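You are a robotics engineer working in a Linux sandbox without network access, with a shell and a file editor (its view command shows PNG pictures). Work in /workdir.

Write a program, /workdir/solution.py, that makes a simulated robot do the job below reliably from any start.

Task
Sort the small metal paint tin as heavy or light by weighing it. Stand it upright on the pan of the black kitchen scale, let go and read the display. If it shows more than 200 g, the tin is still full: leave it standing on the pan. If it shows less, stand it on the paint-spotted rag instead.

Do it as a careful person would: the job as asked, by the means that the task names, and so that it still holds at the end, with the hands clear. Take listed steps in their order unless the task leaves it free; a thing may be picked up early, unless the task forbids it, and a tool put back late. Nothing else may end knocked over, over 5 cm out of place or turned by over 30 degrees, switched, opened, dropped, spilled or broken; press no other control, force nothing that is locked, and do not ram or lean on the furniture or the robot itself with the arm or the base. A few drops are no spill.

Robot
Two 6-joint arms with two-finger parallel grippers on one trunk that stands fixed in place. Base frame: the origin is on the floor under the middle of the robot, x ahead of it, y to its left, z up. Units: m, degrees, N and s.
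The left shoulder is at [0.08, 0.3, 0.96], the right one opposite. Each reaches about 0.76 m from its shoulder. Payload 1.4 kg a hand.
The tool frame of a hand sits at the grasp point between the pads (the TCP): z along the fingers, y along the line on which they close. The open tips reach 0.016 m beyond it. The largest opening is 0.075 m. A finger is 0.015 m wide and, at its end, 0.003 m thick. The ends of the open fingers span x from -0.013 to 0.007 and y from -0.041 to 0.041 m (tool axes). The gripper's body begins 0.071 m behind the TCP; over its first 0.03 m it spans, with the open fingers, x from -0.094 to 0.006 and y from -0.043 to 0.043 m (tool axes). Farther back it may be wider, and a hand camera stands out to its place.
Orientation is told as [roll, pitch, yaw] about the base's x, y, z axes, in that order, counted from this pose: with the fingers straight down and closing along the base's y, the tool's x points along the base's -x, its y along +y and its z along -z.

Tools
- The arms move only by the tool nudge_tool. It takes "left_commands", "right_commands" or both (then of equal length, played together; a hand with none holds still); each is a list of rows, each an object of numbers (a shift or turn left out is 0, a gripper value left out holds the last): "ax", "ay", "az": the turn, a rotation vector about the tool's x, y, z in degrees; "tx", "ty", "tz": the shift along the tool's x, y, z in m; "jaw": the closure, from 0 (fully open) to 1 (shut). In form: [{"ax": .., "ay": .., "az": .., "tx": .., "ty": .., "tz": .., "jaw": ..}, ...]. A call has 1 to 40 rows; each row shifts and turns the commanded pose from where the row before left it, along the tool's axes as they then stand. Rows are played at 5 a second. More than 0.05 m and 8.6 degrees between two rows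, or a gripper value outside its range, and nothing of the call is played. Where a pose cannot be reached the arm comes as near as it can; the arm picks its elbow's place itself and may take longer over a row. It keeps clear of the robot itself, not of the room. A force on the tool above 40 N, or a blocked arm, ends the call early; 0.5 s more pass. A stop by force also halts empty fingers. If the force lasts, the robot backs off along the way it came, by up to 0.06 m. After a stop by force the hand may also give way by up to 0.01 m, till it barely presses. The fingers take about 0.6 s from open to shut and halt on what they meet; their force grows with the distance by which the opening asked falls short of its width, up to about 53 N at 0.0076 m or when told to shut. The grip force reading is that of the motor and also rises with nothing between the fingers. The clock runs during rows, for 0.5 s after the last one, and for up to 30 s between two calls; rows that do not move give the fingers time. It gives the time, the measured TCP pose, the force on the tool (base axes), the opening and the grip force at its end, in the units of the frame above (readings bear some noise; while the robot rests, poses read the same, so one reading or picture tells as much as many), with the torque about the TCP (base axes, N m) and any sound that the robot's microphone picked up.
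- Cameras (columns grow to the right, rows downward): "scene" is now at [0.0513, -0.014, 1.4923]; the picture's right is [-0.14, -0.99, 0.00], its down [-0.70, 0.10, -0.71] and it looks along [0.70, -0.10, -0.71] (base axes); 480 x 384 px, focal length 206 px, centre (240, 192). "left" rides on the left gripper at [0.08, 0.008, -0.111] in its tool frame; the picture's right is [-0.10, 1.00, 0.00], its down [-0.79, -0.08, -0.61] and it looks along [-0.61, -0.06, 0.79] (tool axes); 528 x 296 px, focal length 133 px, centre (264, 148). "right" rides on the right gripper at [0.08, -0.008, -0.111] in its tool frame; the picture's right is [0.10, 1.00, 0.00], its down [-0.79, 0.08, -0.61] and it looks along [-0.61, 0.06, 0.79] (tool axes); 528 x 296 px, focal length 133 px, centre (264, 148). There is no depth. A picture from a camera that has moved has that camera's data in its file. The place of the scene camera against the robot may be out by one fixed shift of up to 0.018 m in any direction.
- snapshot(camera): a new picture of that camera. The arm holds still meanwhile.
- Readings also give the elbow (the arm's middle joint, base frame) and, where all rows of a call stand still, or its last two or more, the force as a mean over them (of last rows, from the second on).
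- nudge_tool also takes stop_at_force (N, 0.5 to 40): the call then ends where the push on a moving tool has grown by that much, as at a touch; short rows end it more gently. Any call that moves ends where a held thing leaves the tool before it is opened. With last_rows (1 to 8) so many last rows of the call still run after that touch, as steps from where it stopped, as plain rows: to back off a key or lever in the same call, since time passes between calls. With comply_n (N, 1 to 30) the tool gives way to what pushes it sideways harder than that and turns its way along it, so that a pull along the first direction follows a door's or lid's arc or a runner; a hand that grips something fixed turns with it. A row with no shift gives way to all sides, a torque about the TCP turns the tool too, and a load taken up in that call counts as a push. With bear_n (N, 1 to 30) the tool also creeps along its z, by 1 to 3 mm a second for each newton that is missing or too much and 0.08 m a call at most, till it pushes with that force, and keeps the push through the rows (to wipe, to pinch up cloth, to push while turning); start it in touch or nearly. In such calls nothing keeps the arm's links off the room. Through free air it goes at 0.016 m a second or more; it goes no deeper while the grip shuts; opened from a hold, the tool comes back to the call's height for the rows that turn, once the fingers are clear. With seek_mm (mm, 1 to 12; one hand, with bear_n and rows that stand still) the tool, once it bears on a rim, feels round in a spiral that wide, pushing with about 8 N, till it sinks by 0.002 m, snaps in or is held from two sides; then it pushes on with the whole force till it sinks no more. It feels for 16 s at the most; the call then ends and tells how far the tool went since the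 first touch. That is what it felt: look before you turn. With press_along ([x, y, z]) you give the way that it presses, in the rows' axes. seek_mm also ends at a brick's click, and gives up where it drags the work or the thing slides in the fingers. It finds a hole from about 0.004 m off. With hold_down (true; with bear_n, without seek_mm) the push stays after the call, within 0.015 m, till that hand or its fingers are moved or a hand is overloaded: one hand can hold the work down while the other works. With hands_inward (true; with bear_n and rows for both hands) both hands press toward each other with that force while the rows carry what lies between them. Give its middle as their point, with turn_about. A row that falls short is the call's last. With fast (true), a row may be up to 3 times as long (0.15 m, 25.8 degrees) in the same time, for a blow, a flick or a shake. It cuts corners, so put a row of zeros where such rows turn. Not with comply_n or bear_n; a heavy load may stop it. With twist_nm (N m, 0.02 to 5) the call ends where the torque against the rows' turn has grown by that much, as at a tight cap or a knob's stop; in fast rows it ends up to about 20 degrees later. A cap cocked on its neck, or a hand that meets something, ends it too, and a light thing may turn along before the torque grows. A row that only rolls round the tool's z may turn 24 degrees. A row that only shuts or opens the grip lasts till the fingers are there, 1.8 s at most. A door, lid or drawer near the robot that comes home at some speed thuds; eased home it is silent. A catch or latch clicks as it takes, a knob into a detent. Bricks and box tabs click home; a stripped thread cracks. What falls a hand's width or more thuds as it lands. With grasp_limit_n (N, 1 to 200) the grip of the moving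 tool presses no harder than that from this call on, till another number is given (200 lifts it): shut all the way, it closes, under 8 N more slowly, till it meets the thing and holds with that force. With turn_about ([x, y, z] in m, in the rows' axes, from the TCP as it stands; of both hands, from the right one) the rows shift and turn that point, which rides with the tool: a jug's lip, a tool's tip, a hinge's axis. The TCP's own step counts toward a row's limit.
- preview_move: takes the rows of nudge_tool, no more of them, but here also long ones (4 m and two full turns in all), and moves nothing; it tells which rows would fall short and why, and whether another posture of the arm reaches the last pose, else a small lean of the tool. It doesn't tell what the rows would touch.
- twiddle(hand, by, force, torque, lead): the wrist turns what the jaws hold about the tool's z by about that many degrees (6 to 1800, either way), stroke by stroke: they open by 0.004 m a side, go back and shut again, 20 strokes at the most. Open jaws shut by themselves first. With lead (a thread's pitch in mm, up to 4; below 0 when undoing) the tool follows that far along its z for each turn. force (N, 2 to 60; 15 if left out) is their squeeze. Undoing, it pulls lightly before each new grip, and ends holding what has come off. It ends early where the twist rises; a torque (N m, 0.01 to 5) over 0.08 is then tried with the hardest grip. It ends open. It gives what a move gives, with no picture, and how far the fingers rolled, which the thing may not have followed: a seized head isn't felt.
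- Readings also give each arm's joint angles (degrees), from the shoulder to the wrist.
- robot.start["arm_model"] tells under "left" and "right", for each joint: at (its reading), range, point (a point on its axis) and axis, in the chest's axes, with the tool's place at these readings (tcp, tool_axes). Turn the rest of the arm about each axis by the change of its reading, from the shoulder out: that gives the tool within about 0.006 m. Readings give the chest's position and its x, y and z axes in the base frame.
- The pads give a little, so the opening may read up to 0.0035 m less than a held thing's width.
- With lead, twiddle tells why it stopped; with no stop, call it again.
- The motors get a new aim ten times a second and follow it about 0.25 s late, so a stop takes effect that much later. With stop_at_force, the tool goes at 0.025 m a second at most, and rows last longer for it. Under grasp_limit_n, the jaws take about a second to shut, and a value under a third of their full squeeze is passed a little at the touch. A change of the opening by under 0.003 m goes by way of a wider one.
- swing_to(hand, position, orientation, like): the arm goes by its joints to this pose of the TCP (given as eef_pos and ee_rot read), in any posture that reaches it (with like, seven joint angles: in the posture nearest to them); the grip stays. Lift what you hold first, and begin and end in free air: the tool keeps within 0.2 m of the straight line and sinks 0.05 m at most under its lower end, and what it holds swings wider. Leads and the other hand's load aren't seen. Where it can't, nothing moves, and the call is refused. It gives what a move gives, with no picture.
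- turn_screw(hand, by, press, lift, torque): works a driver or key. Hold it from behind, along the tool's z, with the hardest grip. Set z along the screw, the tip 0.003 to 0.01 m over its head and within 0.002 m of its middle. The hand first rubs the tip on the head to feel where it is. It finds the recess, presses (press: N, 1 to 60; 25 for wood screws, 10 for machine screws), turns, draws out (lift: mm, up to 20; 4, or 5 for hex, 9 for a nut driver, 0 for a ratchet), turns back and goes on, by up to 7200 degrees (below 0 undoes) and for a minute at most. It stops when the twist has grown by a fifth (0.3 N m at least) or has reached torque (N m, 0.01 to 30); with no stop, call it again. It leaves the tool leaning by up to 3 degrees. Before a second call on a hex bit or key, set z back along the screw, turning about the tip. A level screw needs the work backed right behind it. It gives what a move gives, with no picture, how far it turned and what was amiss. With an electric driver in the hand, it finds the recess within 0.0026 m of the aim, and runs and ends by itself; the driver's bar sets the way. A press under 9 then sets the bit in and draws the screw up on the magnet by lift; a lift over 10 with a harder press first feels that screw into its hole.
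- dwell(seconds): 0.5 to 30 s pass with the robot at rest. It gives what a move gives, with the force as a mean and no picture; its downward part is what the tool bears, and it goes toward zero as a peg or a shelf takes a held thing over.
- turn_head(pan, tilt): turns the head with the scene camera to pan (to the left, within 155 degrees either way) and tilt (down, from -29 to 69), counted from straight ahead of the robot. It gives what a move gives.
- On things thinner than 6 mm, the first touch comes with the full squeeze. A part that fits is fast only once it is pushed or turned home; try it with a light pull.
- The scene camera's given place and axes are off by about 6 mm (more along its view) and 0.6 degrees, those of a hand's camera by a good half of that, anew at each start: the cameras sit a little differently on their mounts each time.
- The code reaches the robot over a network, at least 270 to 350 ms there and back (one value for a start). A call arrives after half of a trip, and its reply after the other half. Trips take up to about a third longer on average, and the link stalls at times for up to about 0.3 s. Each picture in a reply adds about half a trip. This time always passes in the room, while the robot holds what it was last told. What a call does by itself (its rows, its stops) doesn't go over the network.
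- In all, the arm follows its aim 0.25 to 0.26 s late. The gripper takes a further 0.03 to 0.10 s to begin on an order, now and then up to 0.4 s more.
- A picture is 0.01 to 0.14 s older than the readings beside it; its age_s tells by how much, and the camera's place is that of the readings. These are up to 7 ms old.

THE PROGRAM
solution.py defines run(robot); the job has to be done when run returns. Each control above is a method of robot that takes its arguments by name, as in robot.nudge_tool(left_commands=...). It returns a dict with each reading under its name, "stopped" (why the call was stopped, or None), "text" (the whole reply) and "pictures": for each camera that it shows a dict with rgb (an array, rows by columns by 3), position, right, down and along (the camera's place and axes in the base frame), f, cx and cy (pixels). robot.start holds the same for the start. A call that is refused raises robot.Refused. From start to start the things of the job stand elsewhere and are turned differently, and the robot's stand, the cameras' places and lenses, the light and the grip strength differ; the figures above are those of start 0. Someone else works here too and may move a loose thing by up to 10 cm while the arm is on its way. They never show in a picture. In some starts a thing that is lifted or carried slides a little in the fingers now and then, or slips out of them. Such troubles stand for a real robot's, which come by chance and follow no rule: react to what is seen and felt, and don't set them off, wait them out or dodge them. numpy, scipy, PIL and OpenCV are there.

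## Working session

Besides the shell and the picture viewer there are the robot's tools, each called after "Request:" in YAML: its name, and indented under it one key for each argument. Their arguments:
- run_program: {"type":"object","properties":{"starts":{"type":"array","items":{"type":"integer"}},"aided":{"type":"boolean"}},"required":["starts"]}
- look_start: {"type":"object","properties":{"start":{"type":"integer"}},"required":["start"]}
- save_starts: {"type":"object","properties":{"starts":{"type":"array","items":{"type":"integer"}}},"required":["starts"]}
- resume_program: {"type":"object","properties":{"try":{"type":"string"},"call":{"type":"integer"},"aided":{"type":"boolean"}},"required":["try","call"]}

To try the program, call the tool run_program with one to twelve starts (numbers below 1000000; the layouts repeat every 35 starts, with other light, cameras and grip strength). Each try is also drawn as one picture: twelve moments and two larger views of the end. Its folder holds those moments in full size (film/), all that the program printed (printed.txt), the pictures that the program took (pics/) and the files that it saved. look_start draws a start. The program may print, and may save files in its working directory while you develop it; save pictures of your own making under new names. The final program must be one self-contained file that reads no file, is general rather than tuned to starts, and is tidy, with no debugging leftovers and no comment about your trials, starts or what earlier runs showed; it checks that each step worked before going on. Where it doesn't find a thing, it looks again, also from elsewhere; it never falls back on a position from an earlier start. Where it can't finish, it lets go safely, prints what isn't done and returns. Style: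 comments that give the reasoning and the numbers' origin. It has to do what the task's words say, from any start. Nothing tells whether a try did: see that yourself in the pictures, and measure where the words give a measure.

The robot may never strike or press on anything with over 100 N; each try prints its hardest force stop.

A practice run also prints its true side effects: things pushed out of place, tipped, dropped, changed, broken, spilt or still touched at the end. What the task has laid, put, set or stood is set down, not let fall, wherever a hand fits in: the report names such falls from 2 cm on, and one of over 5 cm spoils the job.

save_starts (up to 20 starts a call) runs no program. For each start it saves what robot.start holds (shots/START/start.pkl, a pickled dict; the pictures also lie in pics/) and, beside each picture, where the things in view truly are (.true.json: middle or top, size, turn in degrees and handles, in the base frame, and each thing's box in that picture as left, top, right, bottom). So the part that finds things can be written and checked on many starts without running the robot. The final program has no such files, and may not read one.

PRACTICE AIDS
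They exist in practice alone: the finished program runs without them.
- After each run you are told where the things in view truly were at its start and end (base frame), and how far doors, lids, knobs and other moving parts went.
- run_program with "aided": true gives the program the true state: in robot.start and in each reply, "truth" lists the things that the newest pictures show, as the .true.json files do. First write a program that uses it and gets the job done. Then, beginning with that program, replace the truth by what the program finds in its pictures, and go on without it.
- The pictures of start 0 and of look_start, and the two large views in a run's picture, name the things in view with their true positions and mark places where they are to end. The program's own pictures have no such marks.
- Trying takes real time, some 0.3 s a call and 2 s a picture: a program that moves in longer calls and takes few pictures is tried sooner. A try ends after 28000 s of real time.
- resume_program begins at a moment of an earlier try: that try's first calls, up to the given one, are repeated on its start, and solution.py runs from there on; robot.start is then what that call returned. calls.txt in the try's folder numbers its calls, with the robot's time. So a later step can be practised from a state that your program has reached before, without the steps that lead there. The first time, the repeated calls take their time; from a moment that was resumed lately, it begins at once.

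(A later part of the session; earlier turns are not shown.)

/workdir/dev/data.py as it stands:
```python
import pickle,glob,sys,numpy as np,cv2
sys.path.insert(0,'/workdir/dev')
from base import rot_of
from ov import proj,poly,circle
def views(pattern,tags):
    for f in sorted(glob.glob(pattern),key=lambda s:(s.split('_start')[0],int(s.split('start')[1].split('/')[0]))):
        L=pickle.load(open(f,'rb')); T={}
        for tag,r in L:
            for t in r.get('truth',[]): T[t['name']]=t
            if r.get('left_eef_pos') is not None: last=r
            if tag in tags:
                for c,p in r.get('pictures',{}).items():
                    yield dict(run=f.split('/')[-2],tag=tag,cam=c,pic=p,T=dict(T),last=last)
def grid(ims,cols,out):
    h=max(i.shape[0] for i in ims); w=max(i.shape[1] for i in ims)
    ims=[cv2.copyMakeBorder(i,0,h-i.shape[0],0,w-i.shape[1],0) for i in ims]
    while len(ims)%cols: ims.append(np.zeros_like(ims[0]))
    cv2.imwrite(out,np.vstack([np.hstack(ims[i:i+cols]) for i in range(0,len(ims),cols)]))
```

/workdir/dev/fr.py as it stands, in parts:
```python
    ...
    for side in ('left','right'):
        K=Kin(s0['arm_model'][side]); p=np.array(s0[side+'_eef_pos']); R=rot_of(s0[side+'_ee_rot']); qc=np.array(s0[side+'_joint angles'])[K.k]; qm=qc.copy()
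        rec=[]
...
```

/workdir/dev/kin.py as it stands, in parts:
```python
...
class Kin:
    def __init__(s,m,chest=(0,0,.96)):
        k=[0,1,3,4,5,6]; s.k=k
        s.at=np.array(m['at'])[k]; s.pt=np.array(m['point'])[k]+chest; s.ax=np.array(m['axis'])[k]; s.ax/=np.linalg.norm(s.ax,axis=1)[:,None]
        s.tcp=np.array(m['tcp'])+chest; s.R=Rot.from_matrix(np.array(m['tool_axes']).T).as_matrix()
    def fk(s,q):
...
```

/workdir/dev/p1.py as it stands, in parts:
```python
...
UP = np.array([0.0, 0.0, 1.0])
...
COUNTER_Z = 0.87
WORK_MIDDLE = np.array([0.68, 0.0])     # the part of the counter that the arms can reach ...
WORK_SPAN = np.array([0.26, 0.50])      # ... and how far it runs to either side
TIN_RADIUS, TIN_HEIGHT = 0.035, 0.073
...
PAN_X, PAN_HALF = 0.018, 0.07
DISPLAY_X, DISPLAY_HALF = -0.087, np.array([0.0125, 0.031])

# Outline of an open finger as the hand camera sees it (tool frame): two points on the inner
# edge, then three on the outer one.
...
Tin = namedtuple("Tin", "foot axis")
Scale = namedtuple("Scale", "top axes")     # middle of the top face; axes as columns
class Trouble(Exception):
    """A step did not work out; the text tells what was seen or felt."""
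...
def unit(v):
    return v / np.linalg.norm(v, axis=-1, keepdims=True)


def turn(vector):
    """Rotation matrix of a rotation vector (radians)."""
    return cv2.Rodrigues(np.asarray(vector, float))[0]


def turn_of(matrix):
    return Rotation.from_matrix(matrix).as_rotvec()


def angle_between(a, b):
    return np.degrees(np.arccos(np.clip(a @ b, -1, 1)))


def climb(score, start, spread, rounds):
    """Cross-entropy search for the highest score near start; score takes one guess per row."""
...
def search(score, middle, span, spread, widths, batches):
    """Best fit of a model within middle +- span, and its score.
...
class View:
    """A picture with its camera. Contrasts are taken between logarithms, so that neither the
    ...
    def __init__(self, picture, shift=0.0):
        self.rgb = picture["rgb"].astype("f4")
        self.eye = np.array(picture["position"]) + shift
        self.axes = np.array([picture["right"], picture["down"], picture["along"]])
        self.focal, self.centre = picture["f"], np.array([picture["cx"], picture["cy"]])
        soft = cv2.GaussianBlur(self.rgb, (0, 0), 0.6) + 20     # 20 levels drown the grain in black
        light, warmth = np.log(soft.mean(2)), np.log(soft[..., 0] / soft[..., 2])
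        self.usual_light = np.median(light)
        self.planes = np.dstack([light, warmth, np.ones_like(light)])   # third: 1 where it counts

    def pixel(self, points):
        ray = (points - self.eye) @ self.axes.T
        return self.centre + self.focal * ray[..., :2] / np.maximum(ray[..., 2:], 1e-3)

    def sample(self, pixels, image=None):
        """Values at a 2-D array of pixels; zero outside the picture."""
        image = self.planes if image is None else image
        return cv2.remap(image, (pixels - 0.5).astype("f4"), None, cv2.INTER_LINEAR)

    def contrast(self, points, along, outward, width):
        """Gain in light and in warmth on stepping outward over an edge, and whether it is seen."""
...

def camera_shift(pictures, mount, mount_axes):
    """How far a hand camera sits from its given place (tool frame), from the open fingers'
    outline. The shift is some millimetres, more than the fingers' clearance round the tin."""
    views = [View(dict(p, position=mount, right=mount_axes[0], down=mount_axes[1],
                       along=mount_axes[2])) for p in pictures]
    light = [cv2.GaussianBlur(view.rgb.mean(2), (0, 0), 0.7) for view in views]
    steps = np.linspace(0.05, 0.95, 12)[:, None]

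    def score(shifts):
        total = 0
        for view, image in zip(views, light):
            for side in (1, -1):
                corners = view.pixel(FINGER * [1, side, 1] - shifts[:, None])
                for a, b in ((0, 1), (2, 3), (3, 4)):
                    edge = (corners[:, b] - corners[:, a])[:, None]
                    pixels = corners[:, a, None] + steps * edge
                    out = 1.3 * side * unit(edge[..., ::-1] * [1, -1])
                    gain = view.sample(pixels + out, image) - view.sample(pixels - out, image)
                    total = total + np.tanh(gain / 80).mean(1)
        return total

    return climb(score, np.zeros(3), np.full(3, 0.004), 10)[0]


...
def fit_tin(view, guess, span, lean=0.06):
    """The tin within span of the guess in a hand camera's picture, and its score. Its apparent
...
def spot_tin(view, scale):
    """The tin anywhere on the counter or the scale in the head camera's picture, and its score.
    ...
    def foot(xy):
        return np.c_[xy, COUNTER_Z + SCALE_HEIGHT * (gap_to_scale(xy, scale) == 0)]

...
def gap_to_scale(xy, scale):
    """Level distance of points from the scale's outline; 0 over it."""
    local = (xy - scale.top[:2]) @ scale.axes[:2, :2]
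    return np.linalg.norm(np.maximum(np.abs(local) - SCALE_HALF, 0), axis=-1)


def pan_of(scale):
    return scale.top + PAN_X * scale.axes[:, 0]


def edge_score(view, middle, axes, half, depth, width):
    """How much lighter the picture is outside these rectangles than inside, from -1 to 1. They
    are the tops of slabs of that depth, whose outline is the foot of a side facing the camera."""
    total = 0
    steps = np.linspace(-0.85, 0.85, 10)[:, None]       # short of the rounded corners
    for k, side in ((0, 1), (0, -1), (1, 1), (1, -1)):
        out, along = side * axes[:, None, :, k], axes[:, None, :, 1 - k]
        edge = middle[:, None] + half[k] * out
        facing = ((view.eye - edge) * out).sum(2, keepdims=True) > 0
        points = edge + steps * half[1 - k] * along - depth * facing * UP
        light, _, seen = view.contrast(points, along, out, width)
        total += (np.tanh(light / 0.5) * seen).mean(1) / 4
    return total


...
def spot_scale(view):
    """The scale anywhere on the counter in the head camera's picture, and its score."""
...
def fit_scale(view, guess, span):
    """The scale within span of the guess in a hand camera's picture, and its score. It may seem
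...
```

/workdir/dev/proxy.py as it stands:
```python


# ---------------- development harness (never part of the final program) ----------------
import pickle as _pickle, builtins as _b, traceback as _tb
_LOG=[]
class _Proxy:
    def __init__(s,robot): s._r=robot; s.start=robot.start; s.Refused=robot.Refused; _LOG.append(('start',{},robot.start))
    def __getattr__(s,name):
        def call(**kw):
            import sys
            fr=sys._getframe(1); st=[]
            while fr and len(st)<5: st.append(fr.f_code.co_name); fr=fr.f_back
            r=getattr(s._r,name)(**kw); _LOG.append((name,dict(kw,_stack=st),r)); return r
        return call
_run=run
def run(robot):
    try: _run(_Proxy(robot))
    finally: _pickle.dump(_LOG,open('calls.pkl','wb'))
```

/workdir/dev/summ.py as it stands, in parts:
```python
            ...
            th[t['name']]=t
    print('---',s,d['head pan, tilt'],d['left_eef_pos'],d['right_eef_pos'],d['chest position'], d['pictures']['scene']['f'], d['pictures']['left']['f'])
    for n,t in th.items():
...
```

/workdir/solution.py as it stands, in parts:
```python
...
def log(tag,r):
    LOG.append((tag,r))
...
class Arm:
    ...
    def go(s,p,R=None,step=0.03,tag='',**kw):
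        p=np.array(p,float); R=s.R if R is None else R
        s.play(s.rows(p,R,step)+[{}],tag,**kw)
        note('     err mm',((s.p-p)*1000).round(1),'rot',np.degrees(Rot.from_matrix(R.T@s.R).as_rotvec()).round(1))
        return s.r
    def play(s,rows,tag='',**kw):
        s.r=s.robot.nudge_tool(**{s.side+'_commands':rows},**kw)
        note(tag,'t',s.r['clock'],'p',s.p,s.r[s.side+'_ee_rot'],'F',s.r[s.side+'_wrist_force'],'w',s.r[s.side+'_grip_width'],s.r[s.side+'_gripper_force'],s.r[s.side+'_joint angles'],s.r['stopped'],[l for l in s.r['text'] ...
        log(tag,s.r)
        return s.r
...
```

View /workdir/view/a.png

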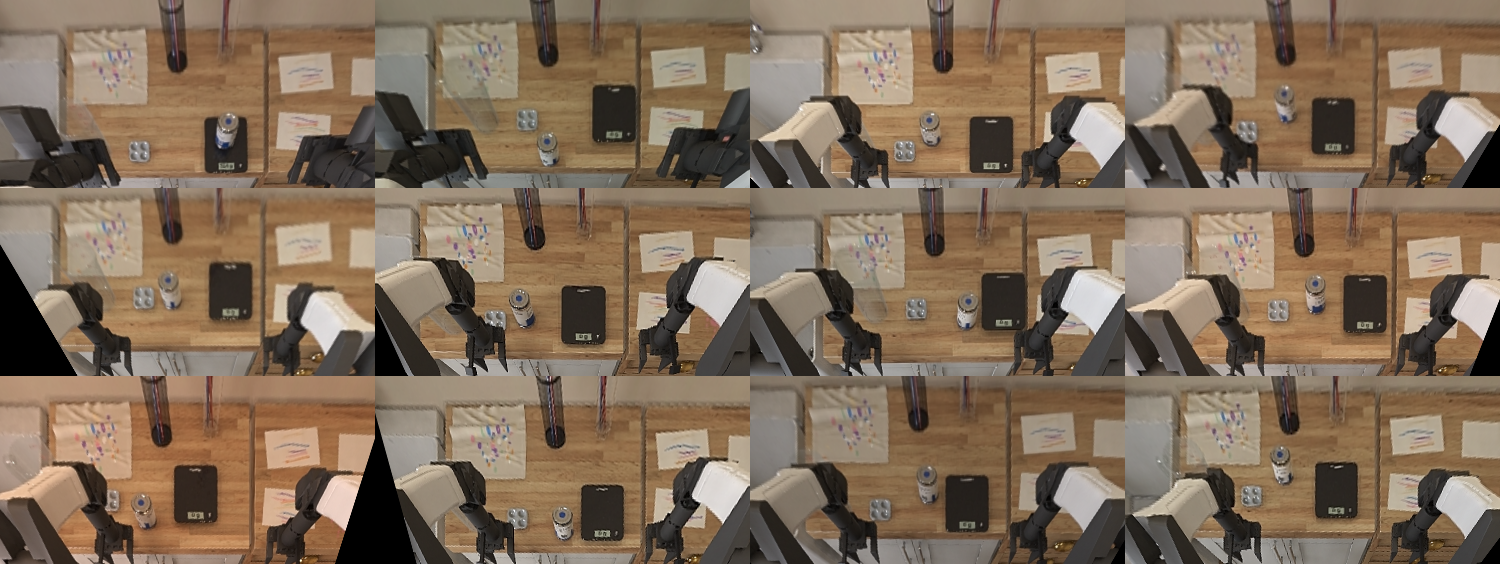

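```bash
cd /workdir; cat > dev/p2.py <<'E'


# ------------------------------------------------------------------ the display

# Pen strokes of plain bold numerals: each pair of figures is a point, x 0..6 and y 0..9 downward.
NUMERALS = ["30 51 63 66 58 39 18 06 03 11 30", "02 30 39|09 69", "02 11 30 51 62 54 17 09 69",
            "02 11 30 51 62 53 34 55 67 58 39 18 07", "59 50 40 06 07 67",
            "60 10 04 33 54 66 58 39 18 07", "61 40 20 11 03 06 18 39 58 66 54 33 14 05",
            "00 60 61 35 29", "34 13 02 11 30 51 62 53 34 15 07 18 39 58 67 55 34",
            "08 29 49 58 66 63 51 30 11 03 15 36 55 64"]
CELL = (24, 30)     # a numeral's pitch and height in pixels, in the display's proportions


def numeral_picture(strokes):
    big = np.zeros((CELL[1] * 8, CELL[0] * 8), "u1")
    for stroke in strokes.split("|"):
        points = np.array([[int(x), int(y)] for x, y in stroke.split()]) * [20, 22] + [36, 21]
        cv2.polylines(big, [points.astype("i4")], False, 255, 42)
    return cv2.GaussianBlur(cv2.resize(big, CELL, interpolation=cv2.INTER_AREA).astype("f4"), (0, 0), 1.2)


def display_ink(view, scale):
    """The display seen square on at 2 pixels a millimetre, 0 for ground and 1 for ink; None
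    where it isn't wholly in view."""
    def frames(poses):
        return (scale.top + DISPLAY_X * scale.axes[:, 0] + poses[:, :3],
                Rotation.from_rotvec(poses[:, 3:]).as_matrix() @ scale.axes)

    pose, _ = climb(lambda poses: -edge_score(view, *frames(poses), DISPLAY_HALF, 0, 1.2),
                    np.zeros(6), np.array([0.002] * 3 + [0.015] * 3), 10)
    middle, axes = (part[0] for part in frames(pose[None]))
    x, y = np.meshgrid(*(np.arange(half, -half, -0.0005) for half in DISPLAY_HALF - 0.0012), indexing="ij")
    pixels = view.pixel(middle + np.dstack([x, y]) @ axes[:, :2].T)
    if view.sample(pixels)[..., 2].min() < 0.99:
        return None
    grey = view.sample(pixels, view.rgb).mean(2) + 1
    ground = cv2.blur(cv2.morphologyEx(grey, cv2.MORPH_CLOSE, np.ones((17, 17), "u1")), (9, 9))
    ink = np.maximum(1 - grey / ground, 0)
    return ink / max(np.percentile(ink, 98), 0.1)


def read_grams(view, scale):
    """The number in front of the display's "g", or None where it isn't clearly legible."""
    ink = display_ink(view, scale)
    if ink is None:
        return None
    columns = np.flatnonzero((ink > 0.55).sum(0) >= 3)
    if len(columns) < 20:
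        return None
    space = np.argmax(np.diff(columns))             # the widest gap parts number and unit
    left, right = columns[0], columns[space] + 1
    rows = np.flatnonzero((ink[:, left:right] > 0.55).sum(1) >= 3)
    if len(rows) < 12:
        return None
    zoom = CELL[1] / (rows[-1] + 1 - rows[0])
    count = max(1, round((right - left) * zoom / CELL[0] + 0.12))      # 0.12: the side bearings
    ink = cv2.resize(ink, None, fx=zoom, fy=zoom)
    patterns = [numeral_picture(strokes) for strokes in NUMERALS]
    grams = 0
    for place in range(count):
        middle = ((left + right) / 2 * zoom + (place - (count - 1) / 2) * CELL[0],
                  (rows[0] + rows[-1] + 1) / 2 * zoom)
        cell = cv2.getRectSubPix(ink, (CELL[0] + 5, CELL[1] + 4), (middle[0] - 0.5, middle[1] - 0.5))
        likeness = [cv2.matchTemplate(cell, pattern, cv2.TM_CCOEFF_NORMED).max() for pattern in patterns]
        if max(likeness) < 0.6:
            return None
        grams = 10 * grams + int(np.argmax(likeness))
    return grams


# ------------------------------------------------------------------ the rag and the bare counter

def counter_grid(middle, span, step):
    x, y = np.meshgrid(*(np.arange(m - s, m + s + 1e-6, step) for m, s in zip(middle, span)), indexing="ij")
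    return np.dstack([x, y, np.full_like(x, COUNTER_Z)])


def spot_rag(view):
    """Middle and axes of the rag in the head camera's picture, and its score: a square that is
    greyer than the wood round it and has spots of colour. The painted sheets are half its size."""
    patch = counter_grid((0, 0), (0.08, 0.08), 0.01)[..., :2].reshape(-1, 2)

    def squares(poses):
        middle = np.c_[poses[:, :2], np.full(len(poses), COUNTER_Z)]
        return middle, Rotation.from_rotvec(poses[:, 2:] * UP).as_matrix()

    def score(poses, width):
        middle, axes = squares(poses)
        inside = view.sample(view.pixel(middle[:, None] + patch @ axes[:, :, :2].transpose(0, 2, 1)))
        even = np.exp(-(inside[..., 0].std(1) / 0.3) ** 2)     # paint spots, not dark things
        spotted = np.tanh(inside[..., 1].std(1) / 0.08) * even
        return spotted * edge_score(view, middle, axes, (RAG_HALF, RAG_HALF), 0, width, warmth=True)

    pose, value = search(score, np.array([0.75, 0, 0]), np.array([0.25, 0.6, np.pi / 4]),
                         np.array([0.015, 0.015, 0.1]), (5, 2), 4)
    return (*(part[0] for part in squares(pose[None])), value)


def bare_spots(view):
    """Places with nothing but wood for 5.5 cm around: the tin's radius and 2 cm of doubt."""
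    grid = counter_grid(WORK_MIDDLE, WORK_SPAN, 0.005)
    seen = view.sample(view.pixel(grid))
    wood = (np.abs(seen - np.median(seen, axis=(0, 1))) < [0.5, 0.22, 0.01]).all(2)
    room = 0.005 * cv2.distanceTransform(np.pad(wood, 1).astype("u1"), cv2.DIST_L2, 5)[1:-1, 1:-1]
    return grid[::3, ::3][room[::3, ::3] > 0.055]


# ------------------------------------------------------------------ the arm

JOINTS = [0, 1, 3, 4, 5, 6]     # the readings list a third joint that this arm doesn't have
# Degrees by which each joint trails its command in free air (measured). Uncorrected, that is
# 1.5 cm of height between going up and going down.
FRICTION = np.array([0.13, 0.68, 0.5, 0.42, 0.17, 0.12])
FLIP = np.diag([-1.0, 1.0, -1.0])       # the tool's axes at roll = pitch = yaw = 0


class Arm:
    """One arm with its hand camera. A pose is (TCP, tool axes as columns), as the motors read it."""

    def __init__(self, robot, side):
        self.robot, self.side = robot, side
        start, model = robot.start, robot.start["arm_model"][side]
        chest, frame = np.array(start["chest position"]), np.array(start["chest axes"])
        self.zero = np.array(model["at"])[JOINTS]
        self.pivots = chest + np.array(model["point"])[JOINTS] @ frame
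        self.hinges = unit(np.array(model["axis"])[JOINTS] @ frame)
        self.tool = (chest + model["tcp"] @ frame,
                     Rotation.from_matrix((model["tool_axes"] @ frame).T).as_matrix())
        self.base = self.pivots[0] * [1, 1, 0]
        upper, fore = np.diff(self.pivots[1:4], axis=0)
        self.length = np.linalg.norm(upper) + np.linalg.norm(fore)
        # The elbow stays bent by 12 degrees: straighter, it gains 3 mm and loses control.
        self.limits = np.array(model["range"])[JOINTS].T + [[2], [-2]]
        self.limits[0, 2] = self.zero[2] - angle_between(unit(upper), unit(fore)) + 12

        self.note(start)
        self.aim_at_rest()
        picture = start["pictures"][side]
        self.mount = (picture["position"] - self.tcp) @ self.axes
        self.mount_axes = np.array([picture[key] for key in ("right", "down", "along")]) @ self.axes
        self.shift = None               # of the camera on its mount; found at the first look
        self.offset = np.zeros(3)       # from a place as the head sees it to the same as this arm reads it

    # --- kinematics

    def forward(self, joints):
        position, axes = self.tool
        for pivot, hinge, angle in list(zip(self.pivots, self.hinges, np.radians(joints - self.zero)))[::-1]:
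            rotation = turn(hinge * angle)
            position, axes = pivot + rotation @ (position - pivot), rotation @ axes
        return position, axes

    def solve(self, position, axes, near):
        """Joint angles that come nearest to a pose."""
        def miss(joints):
            there, turned = self.forward(joints)
            return 1e3 * np.r_[there - position, 0.3 * (turned - axes).ravel()]

        near = np.clip(near, self.limits[0] + 0.01, self.limits[1] - 0.01)
        return least_squares(miss, near, bounds=self.limits, xtol=1e-6).x

    def outward(self, point):
        return unit((point - self.base) * [1, 1, 0])

    def swing_between(self, a, b):
        a, b = self.outward(a), self.outward(b)
        return np.arctan2(np.cross(a, b)[2], a @ b)

    def facing(self, point, tilt):
        """Tool axes for reaching straight out to a point, the fingers `tilt` degrees off plumb."""
        swing = self.swing_between(self.base + [1, 0, 0], point)
        return turn(swing * UP) @ turn([0, -np.radians(tilt), 0]) @ FLIP

    def reaches(self, position, axes):
        """Whether the wrist is within the arm's length less 8 mm, an elbow bend of 20 degrees."""
        wrist = position + axes @ ((self.pivots[3] - self.tool[0]) @ self.tool[1])
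        shoulder = (self.base + self.pivots[1, 2] * UP
                    + np.linalg.norm((self.pivots[1] - self.pivots[0])[:2]) * self.outward(position))
        return np.linalg.norm(wrist - shoulder) < self.length - 0.008

    # --- moving

    def note(self, reply):
        self.tcp = np.array(reply[self.side + "_eef_pos"])
        self.axes = Rotation.from_euler("xyz", reply[self.side + "_ee_rot"], degrees=True).as_matrix() @ FLIP
        self.joints = np.array(reply[self.side + "_joint angles"])[JOINTS]
        self.width = reply[self.side + "_grip_width"]

    def aim_at_rest(self):
        """At the start and after a stop the robot's commanded pose is the measured one."""
        self.aim = self.tcp, self.axes
        self.lead_joints = self.solve(self.tcp, self.axes, self.joints)

    def play(self, rows):
        reply = self.robot.nudge_tool(**{self.side + "_commands": rows})
        self.note(reply)
        if reply["stopped"] or "out of reach" in reply["text"]:
            self.aim_at_rest()
        if reply["stopped"]:
            raise Trouble(reply["stopped"])

    def command(self, joint_path, lift=0.0):
        """Play rows that put the commanded pose at these joint angles in turn, raised by lift."""
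        rows = []
        for joints in joint_path:
            (position, axes), (there, turned) = self.aim, self.forward(joints)
            there = there + lift * UP
            shift, rotation = (there - position) @ axes, np.degrees(turn_of(axes.T @ turned))
            rows.append(dict(zip(("tx", "ty", "tz", "ax", "ay", "az"), map(float, [*shift, *rotation]))))
            self.aim, self.lead_joints = (there, turned), joints
        self.play(rows + [{}])      # a still row lets the joints come to rest

    def move(self, position, axes, step=0.03):
        """Go to a pose, swinging round the shoulder and reaching in or out at an even rate, so
        that no joint turns back on the way. Each joint's command leads by its friction."""
        swing = self.swing_between(self.tcp, position)
        shift = self.base + turn(-swing * UP) @ (position - self.base) - self.tcp
        rotation = turn_of(turn(-swing * UP) @ axes @ self.axes.T)
        count = int(np.ceil(max(np.linalg.norm(position - self.tcp) / step, 1e-3,
                                np.degrees(abs(swing) + np.linalg.norm(rotation)) / 5)))
        first = joints = settled = self.solve(self.tcp, self.axes, self.joints)
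        lag = lead = self.lead_joints - first
        path = []
        for part in np.arange(1, count + 1) / count:
            swung = turn(part * swing * UP)
            joints = self.solve(self.base + swung @ (self.tcp + part * shift - self.base),
                                swung @ turn(part * rotation) @ self.axes, joints)
            way = np.sign(joints - settled) * (np.abs(joints - settled) > FRICTION / 4)
            # A joint that now sticks harder than usual needs that much lead for a short way.
            sticking = np.where(np.abs(joints - first) < 1.5, way * lag, 0)
            lead = np.where(way != 0, way * np.maximum(FRICTION, sticking), lead)
            settled = np.where(way != 0, joints, settled)
            path.append(settled + lead)
        self.command(path, LOAD_SAG * self.holds())

    def sidestep(self, distance):
        """Go that far to the left by the first joint alone, which leaves the height as it is."""
        swung = turn(UP * distance / np.linalg.norm((self.tcp - self.base)[:2]))
        self.move(self.base + swung @ (self.tcp - self.base), swung @ self.axes)

    def relax(self):
        """Stop pressing, so that the hand stays where it is when the fingers open."""
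        self.command([self.solve(self.tcp, self.axes, self.joints)])

    def grip(self, shut):
        self.shut = shut
        self.play([{"jaw": float(shut)}])

    def holds(self):
        """The fingers are shut on something as wide as the tin; the pads give up to 3.5 mm."""
        return self.shut and 0.063 < self.width < 0.0735

    def drawn_in(self, toward):
        """A pose short of the counter's edge and above all that stands on it."""
        return self.base + 0.29 * self.outward(toward) + 1.03 * UP, self.facing(toward, 45)

    # --- looking

    def look(self):
        picture = self.robot.snapshot(camera=self.side)["pictures"][self.side]
        if self.shift is None:
            pictures = [self.robot.start["pictures"][self.side], picture]
            self.shift = camera_shift(pictures, self.mount, self.mount_axes)
        return View(picture, self.axes @ self.shift)


# ------------------------------------------------------------------ the job

# The hand reaches farther the nearer to level it is, but its camera, which hangs under the
# wrist, then comes closer to the counter. So the least tilt that reaches is taken.
TILTS = range(45, 64, 3)
LOAD_SAG = 0.003        # some 3 N of tin on an arm that gives 1 mm to the newton
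CARRY_Z = COUNTER_Z + 0.041     # the tin's foot clears the scale by 2 cm and is never 5 cm up
SURE_TIN, SURE_SCALE, SURE_RAG = 2.75, 0.62, 0.4    # between the scores of the things and of look-alikes

Plan = namedtuple("Plan", "arm tilt goal")


def grip_pose(arm, tin, tilt):
    """The pose that holds a tin 6 mm behind the pads' middle, and high enough up to keep the
    camera's lens 3.6 cm above what the tin stands on."""
    axes = arm.facing(tin.foot, tilt)
    lean = (tin.axis @ axes[:, 1]) * axes[:, 1]
    axes = turn(np.cross(UP, lean)) @ axes          # the pads lie flat on the tin's sides
    height = max(0.050, 0.036 - (axes @ (arm.mount + [0, 0, 0.006]))[2])
    return tin.foot + height * tin.axis + 0.006 * axes[:, 2], axes


def plan_move(arms, foot, goal, slack, scale):
    """The arm and tilt that take the tin from foot to goal, or None. The farther the arm must
    stretch, the more of the slack is used to bring the goal toward it."""
    for tilt in TILTS:
        for arm in arms:
            nearer = goal - slack * (tilt - TILTS[0]) / (TILTS[-1] - TILTS[0]) * arm.outward(goal)
            carried = [np.r_[end[:2], CARRY_Z] + arm.offset for end in (foot, nearer)]
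            if not all(arm.reaches(*grip_pose(arm, Tin(end, UP), tilt)) for end in carried):
                continue
            position, axes = grip_pose(arm, Tin(foot, UP), tilt)
            lens = position + axes @ arm.mount
            track = lens - np.linspace(0, 0.08, 5)[:, None] * arm.outward(foot)
            if gap_to_scale(track[:, :2], scale).min() > 0.04 or lens[2] > scale.top[2] + 0.0355:
                return Plan(arm, tilt, nearer)
    return None


class Job:
    def __init__(self, robot):
        self.robot = robot
        self.arms = [Arm(robot, side) for side in ("right", "left")]
        self.head = None

    # --- the head's view

    def head_view(self, direction=(5, 45)):
        if direction != self.head:
            self.robot.turn_head(pan=direction[0], tilt=direction[1])
            self.head = direction
        return View(self.robot.snapshot(camera="scene")["pictures"]["scene"])

    def survey(self):
        """Find scale and tin with the arms drawn in; if need be from other angles, with the arms
        swung aside."""
        for aside, direction in ((0, (5, 45)), (0.5, (20, 50)), (0.5, (-15, 38))):
            for arm in self.arms:
                self.park(arm, aside)
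            view = self.head_view(direction)
            scale, sure = spot_scale(view)
            if sure > SURE_SCALE:
                tin, sure = spot_tin(view, scale)
                if sure > SURE_TIN:
                    return view, tin, scale
        raise Trouble("the scale and an upright tin are not both in sight")

    # --- getting clear

    def park(self, arm, aside=0.0):
        """Bring the empty hand back by the way it came: out from round the tin, up, in, aside."""
        if arm.shut:
            arm.grip(False)
        out = arm.outward(arm.tcp)
        if (arm.tcp - arm.base) @ out > 0.38 and arm.tcp[2] < 1.0:
            arm.move(arm.tcp - 0.05 * out + 0.012 * UP, arm.axes, 0.01)
            arm.move(np.r_[(arm.tcp - 0.04 * out)[:2], 1.03], arm.facing(arm.tcp, 45))
        for pose in (arm.drawn_in(arm.tcp), arm.drawn_in(arm.base + [1, aside * np.sign(arm.base[1]), 0])):
            if np.linalg.norm(pose[0] - arm.tcp) > 0.025:
                arm.move(*pose)

    # --- taking the tin

    def see_tin(self, arm, guess, span=(0.02, 0.02, 0.02), lean=0.06):
        tin, sure = fit_tin(arm.look(), guess, span, lean)
        trace("tin", arm, tin, sure)
        if sure < SURE_TIN:
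            raise Trouble("the hand camera doesn't see the tin where it was")
        return tin

    def line_up(self, arm, tin, tilt, back):
        """Bring the open fingers to `back` short of the grip. They are only 5 mm wider than the
        tin, so sideways this goes on till the picture shows less than 1.2 mm of error."""
        for attempt in range(8):
            position, axes = grip_pose(arm, tin, tilt)
            out = arm.outward(tin.foot)
            error = position - back * out - arm.tcp
            left = error @ np.cross(UP, out)
            if attempt == 0 or abs(error[2]) > 0.004:
                arm.move(position - back * out, axes, 0.015)
            elif abs(left) > 0.0012:
                arm.sidestep(left)
            else:
                return tin
            seen = self.see_tin(arm, tin)
            if np.linalg.norm(seen.foot - tin.foot) > 0.025:
                raise Trouble("the tin has moved")
            tin = seen
        if abs(left) > 0.003 or abs(error[2]) > 0.008:
            raise Trouble("the fingers don't line up with the tin")
        return tin

    def take(self, arm, tin, tilt):
        """Slide the fingers round the tin and shut them. Gives the tin as it is then held."""
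        for back in (0.07, 0.032):
            tin = self.line_up(arm, tin, tilt, back)
        for _ in range(3):
            out = arm.outward(arm.tcp)
            error = grip_pose(arm, tin, tilt)[0] - arm.tcp
            if error @ out < 0.005:
                break
            arm.move(arm.tcp + (error @ out) * out + error[2] * UP, arm.axes, 0.006)
            tin = self.see_tin(arm, tin)
        else:
            raise Trouble("the fingers don't get round the tin")
        arm.grip(True)
        if not arm.holds():
            raise Trouble(f"the fingers shut to {arm.width:.3f} m, which is not the tin")
        return self.see_tin(arm, tin)

    # --- carrying and setting down

    def bring(self, arm, position, axes, step):
        """Move with the tin, and make good the height, which the load spoils most."""
        for _ in range(3):
            arm.move(position, axes, step)
            if not arm.holds():
                raise Trouble("the tin has left the fingers")
            if abs(arm.tcp[2] - position[2]) < 0.005:
                return

    def set_down(self, arm, height):
        """Lower the tin till it stands, expected at this height of the TCP, and let go. The force
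        reading is too noisy for that; but the hand stops sinking while its command goes on."""
        position, axes = arm.tcp.copy(), arm.axes
        position[2] = min(position[2] - 0.004, height + 0.004)
        while True:
            arm.move(position, axes, 0.004)
            trace("down", arm, position, height)
            if arm.tcp[2] - position[2] > 0.0055:
                break
            if position[2] < height - 0.025:
                raise Trouble("the tin finds nothing to stand on")
            position[2] -= 0.004
        arm.relax()
        arm.grip(False)

    def transfer(self, tin, scale, plan, goal, slack):
        """Take the tin and stand it at the goal; both as the head saw them."""
        arm = plan.arm
        expected = Tin(tin.foot + arm.offset, UP)
        arm.move(*arm.drawn_in(expected.foot))
        arm.move(expected.foot - 0.13 * arm.outward(expected.foot) + 0.15 * UP, arm.facing(expected.foot, 45))
        seen = self.see_tin(arm, expected, (0.13, 0.13, 0.035))
        trace("head", self.head_view(), scale)
        if np.linalg.norm((seen.foot - expected.foot)[:2]) > 0.045:
            raise Trouble("the tin has moved")
        arm.offset = seen.foot - tin.foot
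        plan = plan_move([arm], tin.foot, goal, slack, scale)
        trace("plan", plan, arm.offset)
        if plan is None:
            raise Trouble("the way is longer than it looked")
        held = self.take(arm, seen, plan.tilt)
        arm.offset = held.foot - tin.foot

        position, axes = arm.tcp + (CARRY_Z - tin.foot[2]) * UP, arm.axes
        self.bring(arm, position, axes, 0.01)
        trace("lifted", arm, arm.look())
        swung = turn(arm.swing_between(held.foot, plan.goal + arm.offset) * UP)
        reach = swung @ (position - (CARRY_Z - tin.foot[2]) * UP - held.foot)
        final = plan.goal + arm.offset + reach
        self.bring(arm, np.r_[final[:2], position[2]], swung @ axes, 0.02)
        self.see_tin(arm, Tin(arm.tcp - reach, swung @ held.axis), (0.01, 0.01, 0.02), 0.12)
        trace("head", self.head_view(), scale)
        self.set_down(arm, final[2])
        return Tin(arm.tcp - reach, UP)

    def move_tin(self, view, tin, scale, goal, slack):
        """One leg of the tin's way to the goal. Gives the arm and the tin as it reads it if that
        is all, or None if the tin was only put where the other arm can take it over."""
        plan = plan_move(self.arms, tin.foot, goal, slack, scale)
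        if plan:
            return plan.arm, self.transfer(tin, scale, plan, goal, slack)
        legs = [(plan_move(self.arms, tin.foot, spot, 0, scale), plan_move(self.arms, spot, goal, slack, scale))
                for spot in bare_spots(view)]
        legs = [(first, second) for first, second in legs if first and second]
        if not legs:
            raise Trouble("no arm reaches that far")
        first, _ = min(legs, key=lambda leg: leg[0].tilt + leg[1].tilt
                       + 10 * np.linalg.norm(leg[0].goal - tin.foot))
        self.transfer(tin, scale, first, first.goal, 0)
        return None

    # --- weighing

    def read_scale(self, arm, tin, scale):
        """Back off, check that the tin stands on the pan, and read the display till two pictures
        from different places agree."""
        out, readings = arm.outward(tin.foot), []
        arm.move(arm.tcp - 0.05 * out + 0.012 * UP, arm.axes, 0.01)
        scale = Scale(scale.top + arm.offset, scale.axes)
        for back, up, tilt in ((0.08, 0.08, 45), (0.10, 0.07, 42), (0.07, 0.065, 45), (0.12, 0.10, 40)):
            arm.move(tin.foot - back * out + up * UP, arm.facing(tin.foot, tilt), 0.015)
            view = arm.look()
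            seen_scale, sure_scale = fit_scale(view, scale, (0.04, 0.04, 0.015))
            seen_tin, sure_tin = fit_tin(view, tin, (0.03, 0.03, 0.02))
            place = (seen_tin.foot - pan_of(seen_scale)) @ seen_scale.axes
            grams = read_grams(view, seen_scale)
            trace("read", sure_scale, sure_tin, place, grams)
            if sure_scale < SURE_SCALE or sure_tin < SURE_TIN:
                continue
            if np.abs(place[:2]).max() > PAN_HALF - TIN_RADIUS:
                raise Trouble("the tin overhangs the pan")
            if grams and grams in readings:
                return grams
            readings.append(grams)
        raise Trouble(f"the display gives no clear weight: {readings}")

    def weigh(self):
        view, tin, scale = self.survey()
        arrived = self.move_tin(view, tin, scale, pan_of(scale), 0.024)
        return arrived and self.read_scale(*arrived, scale)

    def let_go(self):
        for arm in self.arms:
            if arm.holds():
                self.set_down(arm, arm.tcp[2] - 0.03)

    def sort(self):
        grams = None
        for _ in range(6):
            try:
                grams = self.weigh()
            except Trouble as trouble:
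                print("Once more:", trouble)
                self.let_go()
            if grams:
                break
        print("The tin weighs", grams)
        self.survey()


def run(robot):
    Job(robot).sort()
E
python - <<'E'
s=open('/workdir/dev/p1.py').read()
s=s.replace("def edge_score(view, middle, axes, half, depth, width):","def edge_score(view, middle, axes, half, depth, width, warmth=False):")
s=s.replace("""        light, _, seen = view.contrast(points, along, out, width)
        total += (np.tanh(light / 0.5) * seen).mean(1) / 4""","""        lighter, warmer, seen = view.contrast(points, along, out, width)
        total += (np.tanh(warmer / 0.2 if warmth else lighter / 0.5) * seen).mean(1) / 4""")
s=s.replace("DISPLAY_X, DISPLAY_HALF = -0.087, np.array([0.0125, 0.031])\n","DISPLAY_X, DISPLAY_HALF = -0.087, np.array([0.0125, 0.031])\nRAG_HALF = 0.15\n")
open('/workdir/dev/p1.py','w').write(s)
s=open('/workdir/dev/p2.py').read()
s=s.replace("        self.note(start)\n","        self.shut = False\n        self.note(start)\n")
open('/workdir/dev/p2.py','w').write(s)
E
cat > dev/trace.py <<'E'


def trace(tag,*a):
    np.set_printoptions(precision=1,suppress=True,linewidth=200)
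    T={}
    for n,kw,r in _LOG:
        for t in (r.get('truth') or []) if isinstance(r,dict) else []: T[t['name']]=t
    tt=T.get('small enamel tin'); true=(' true %s %s'%(tt['centre'],tt['tilt'])) if tt else ''
    if tag=='tin':
        arm,tin,sure=a; o=arm.outward(arm.tcp); B=np.array([o,np.cross(UP,o),UP])
        s='%s rel %s ax %s %.2f z %.4f w %.4f'%(arm.side[0],B@(tin.foot-arm.tcp)*1e3,np.degrees(B@tin.axis)[:2],sure,arm.tcp[2],arm.width)+true
    elif tag=='down': arm,p,h=a; s='z %.4f cmd %.4f exp %.4f xy %s'%(arm.tcp[2],p[2],h,(arm.tcp-p)[:2]*1e3)
    elif tag=='plan': s='%s off %s'%(a[0] and (a[0].arm.side,a[0].tilt,a[0].goal*1e3),a[1]*1e3)
    elif tag=='head':
        sc,v=spot_scale(a[0]); t,w=spot_tin(a[0],sc); s='scale %.2f d %s tin %.2f %s'%(v,(sc.top-a[1].top)*1e3,w,t.foot*1e3)
    elif tag=='lifted': s='z %.4f'%a[0].tcp[2]+true
    elif tag=='read': s='sc %.2f tin %.2f %s %s'%(a[0],a[1],a[2]*1e3,a[3])+true+str(T.get('kitchen scale pan',{}).get('top'))
    else: s=str(a)
    ck=[r['clock'] for n,kw,r in _LOG if isinstance(r,dict) and r.get('clock') is not None][-1]
    print('%3d %5.1f'%(len(_LOG)-1,ck),tag,s,file=open('notes.txt','a'))
E
cat > dev/build.sh <<'E'
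cd /workdir; cat dev/p1.py dev/p2.py > dev/sol.py; cat dev/sol.py dev/trace.py dev/proxy.py > solution.py
E
sh dev/build.sh; cat > dev/t12.py <<'E'
import sys,json,time; sys.path.insert(0,'/workdir/dev')
from data import *
import sol as S
np.set_printoptions(precision=3,suppress=True,linewidth=200)
for i,v in enumerate(views('runs/00[67]*/log.pkl',['scale','out'])):
    V=S.View(v['pic']); s=np.array(v['T']['kitchen scale']['centre'])+[0,0,.009]
    sc,u=S.fit_scale(V,S.Scale(s+[0,0,.01],np.eye(3)),np.array([.03,.03,.02])); print(S.read_grams(V,sc),end=' ')
print()
for s in range(25):
    class Rb: start=pickle.load(open(f'shots/{s}/start.pkl','rb'))
    J=S.Job(Rb); V=S.View(Rb.start['pictures']['scene']); sc,_=S.spot_scale(V); tin,_=S.spot_tin(V,sc)
    for a in J.arms: a.offset=np.array([0,0,.012])
    p=S.plan_move(J.arms,tin.foot,S.pan_of(sc),.024,sc); m,ax,w=S.spot_rag(V)
    print(s,p and (p.arm.side,p.tilt),'rag',m[:2],round(np.degrees(S.turn_of(ax)[2])),round(w,2),len(S.bare_spots(V)))
E
python dev/t12.py
```

```text
None 0 0 0 0 0 None None 0 None 314 0 
0 ('right', 51) rag [0.881 0.358] 3 0.39 354
1 ('left', 60) rag [0.876 0.298] 0 0.42 337
2 ('left', 57) rag [0.899 0.427] 2 0.26 151
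3 None rag [0.943 0.385] 1 0.42 72
4 ('right', 54) rag [0.907 0.379] 1 0.34 39
5 ('left', 57) rag [0.935 0.438] 0 0.28 42
6 ('right', 51) rag [0.891 0.334] 2 0.36 45
7 ('left', 45) rag [0.874 0.413] 2 0.37 430
8 ('right', 54) rag [0.883 0.402] 2 0.33 227
9 None rag [0.891 0.356] 2 0.44 47
10 ('left', 60) rag [0.884 0.317] 0 0.41 154
11 ('left', 57) rag [0.89  0.429] 1 0.38 309
12 ('right', 45) rag [0.886 0.346] 0 0.38 189
13 ('right', 48) rag [0.873 0.359] 2 0.42 119
14 ('left', 60) rag [0.949 0.402] 2 0.45 203
15 ('left', 60) rag [ 0.568 -0.171] -6 0.26 217
16 ('left', 51) rag [0.901 0.419] 2 0.34 339
17 None rag [0.943 0.407] 0 0.39 54
18 None rag [0.88  0.343] 2 0.39 80
19 None rag [0.9   0.382] 1 0.34 348
20 ('left', 51) rag [0.88  0.373] -1 0.43 203
21 ('right', 48) rag [0.896 0.316] 0 0.44 269
22 ('right', 54) rag [0.902 0.436] 0 0.4 169
23 ('right', 57) rag [0.872 0.393] 1 0.38 319
24 ('right', 54) rag [0.876 0.415] 3 0.3 299
```

Request:
run_program:
  starts: [0,4,7]
  aided: true

```text
start 0: the program ran to its end; ended at 78 s after 44 calls; force stops 0; side effects: none; picture: runs/010_start0/film.png
truly, at the start (base frame, m): small enamel tin middle [0.535, 0.139, 0.905], turned -119.0 degrees; kitchen scale pan top [0.584, -0.09, 0.888], turned -90.0 degrees; paint palette middle [0.546, 0.25, 0.875], turned 0.0 degrees; kitchen scale tare button middle [0.48, -0.145, 0.889], slid to -0.0 (shut 0.0, open 0.002); measuring jug middle [0.546, 0.43, 0.942], turned 90.0 degrees; lid middle [0.535, 0.139, 0.943], turned -119.0 degrees; painted sheet middle [0.63, -0.41, 0.87], its own corners [[0.696, -0.52, 0.87], [0.711, -0.31, 0.871], [0.564, -0.3, 0.87], [0.549, -0.51, 0.87]], 100% lying open; kitchen scale middle [0.566, -0.09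, 0.879], turned -90.0 degrees; left cupboard door middle [0.509, 0.349, 0.491], turned to 0.0 degrees (shut 0.0, open 108.0); top drawer middle [0.694, -0.57, 0.744], slid to 0.0 (shut 0.0, open 0.445)
truly, at the end (base frame, m): small enamel tin middle [0.57, -0.096, 0.923], turned -141.0 degrees; kitchen scale pan top [0.585, -0.115, 0.888], turned -87.0 degrees; kitchen scale tare button middle [0.484, -0.174, 0.889], slid to -0.0 (shut 0.0, open 0.002); measuring jug middle [0.546, 0.43, 0.942], turned 90.0 degrees; paint palette middle [0.546, 0.25, 0.875], turned 0.0 degrees; lid middle [0.57, -0.096, 0.961], turned -141.0 degrees; kitchen scale middle [0.567, -0.115, 0.879], turned -87.0 degrees; painted sheet middle [0.63, -0.41, 0.87], its own corners [[0.696, -0.52, 0.87], [0.711, -0.31, 0.871], [0.564, -0.3, 0.87], [0.549, -0.51, 0.87]], 100% lying open
truly, parts that move: kitchen scale tare button slides from 0 (shut) to 2 (open) mm: -0 at the start, -0 to -0 on the way, -0 at the end; left cupboard door turns from 0 (shut) to 108 (open) degrees: 0 at the start, 0 to 0 on the way, 0 at the end; top drawer slides from 0 (shut) to 445 (open) mm: 0 at the start, 0 to 0 on the way, 0 at the end; right cupboard door turns from 0 (shut) to 108 (open) degrees: 0 at the start, 0 to 0 on the way, 0 at the end
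The tin weighs 314

start 4: the program ran to its end; ended at 124 s after 70 calls; force stops 0; side effects: none; picture: runs/010_start4/film.png
truly, at the start (base frame, m): small enamel tin middle [0.507, 0.09, 0.905], turned 114.0 degrees; kitchen scale pan top [0.688, -0.159, 0.888], turned -90.0 degrees; kitchen scale tare button middle [0.584, -0.214, 0.889], slid to -0.0 (shut 0.0, open 0.002); lid middle [0.507, 0.09, 0.943], turned 114.0 degrees; painted sheet middle [0.63, -0.41, 0.87], its own corners [[0.696, -0.52, 0.87], [0.711, -0.31, 0.871], [0.564, -0.3, 0.87], [0.549, -0.51, 0.87]], 100% lying open; measuring jug middle [0.65, 0.361, 0.942], turned 90.0 degrees; paint palette middle [0.65, 0.181, 0.875], turned 0.0 degrees; kitchen scale middle [0.67, -0.159, 0.879], turned -90.0 degrees; left cupboard door middle [0.509, 0.349, 0.491], turned to 0.0 degrees (shut 0.0, open 108.0); top drawer middle [0.694, -0.57, 0.744], slid to 0.0 (shut 0.0, open 0.445)
truly, at the end (base frame, m): small enamel tin middle [0.662, -0.157, 0.923], turned 89.0 degrees; kitchen scale tare button middle [0.586, -0.22, 0.889], slid to -0.0 (shut 0.0, open 0.002); measuring jug middle [0.65, 0.361, 0.942], turned 90.0 degrees; painted sheet middle [0.63, -0.41, 0.87], its own corners [[0.696, -0.52, 0.87], [0.711, -0.31, 0.871], [0.564, -0.3, 0.87], [0.549, -0.51, 0.87]], 100% lying open; lid middle [0.662, -0.157, 0.961], turned 89.0 degrees; paint palette middle [0.65, 0.181, 0.875], turned 0.0 degrees; kitchen scale middle [0.671, -0.162, 0.879], turned -88.0 degrees
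truly, parts that move: kitchen scale tare button slides from 0 (shut) to 2 (open) mm: -0 at the start, -0 to -0 on the way, -0 at the end; left cupboard door turns from 0 (shut) to 108 (open) degrees: 0 at the start, 0 to 0 on the way, 0 at the end; top drawer slides from 0 (shut) to 445 (open) mm: 0 at the start, 0 to 0 on the way, 0 at the end; right cupboard door turns from 0 (shut) to 108 (open) degrees: 0 at the start, 0 to 0 on the way, 0 at the end
Once more: stopped in row 6 (right hand): the held thing left the tool; the commanded pose is now the measured one
The tin weighs 314

start 7: the program ran to its end; ended at 72 s after 43 calls; force stops 0; side effects: none; picture: runs/010_start7/film.png
truly, at the start (base frame, m): small enamel tin middle [0.553, 0.121, 0.905], turned 2.0 degrees; kitchen scale pan top [0.573, -0.04, 0.888], turned -90.0 degrees; paint palette middle [0.535, 0.3, 0.875], turned 0.0 degrees; kitchen scale tare button middle [0.469, -0.095, 0.889], slid to -0.0 (shut 0.0, open 0.002); measuring jug middle [0.535, 0.48, 0.942], turned 90.0 degrees; painted sheet middle [0.63, -0.36, 0.87], its own corners [[0.696, -0.47, 0.87], [0.711, -0.26, 0.871], [0.564, -0.25, 0.87], [0.549, -0.46, 0.87]], 100% lying open; lid middle [0.553, 0.121, 0.943], turned 2.0 degrees; kitchen scale middle [0.555, -0.04, 0.879], turned -90.0 degrees; top drawer middle [0.694, -0.52, 0.744], slid to 0.0 (shut 0.0, open 0.445); left cupboard door middle [0.509, 0.399, 0.491], turned to 0.0 degrees (shut 0.0, open 108.0)
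truly, at the end (base frame, m): small enamel tin middle [0.57, -0.035, 0.923], turned -13.0 degrees; kitchen scale pan top [0.573, -0.04, 0.888], turned -90.0 degrees; paint palette middle [0.535, 0.3, 0.875], turned 0.0 degrees; measuring jug middle [0.535, 0.48, 0.942], turned 90.0 degrees; kitchen scale tare button middle [0.469, -0.095, 0.889], slid to -0.0 (shut 0.0, open 0.002); painted sheet middle [0.63, -0.36, 0.87], its own corners [[0.696, -0.47, 0.87], [0.711, -0.26, 0.871], [0.564, -0.25, 0.87], [0.549, -0.46, 0.87]], 100% lying open; lid middle [0.57, -0.035, 0.961], turned -13.0 degrees; kitchen scale middle [0.555, -0.04, 0.879], turned -90.0 degrees
truly, parts that move: kitchen scale tare button slides from 0 (shut) to 2 (open) mm: -0 at the start, -0 to -0 on the way, -0 at the end; top drawer slides from 0 (shut) to 445 (open) mm: 0 at the start, 0 to 0 on the way, 0 at the end; left cupboard door turns from 0 (shut) to 108 (open) degrees: 0 at the start, 0 to 0 on the way, 0 at the end; right cupboard door turns from 0 (shut) to 108 (open) degrees: 0 at the start, 0 to 0 on the way, 0 at the end
The tin weighs 314
```

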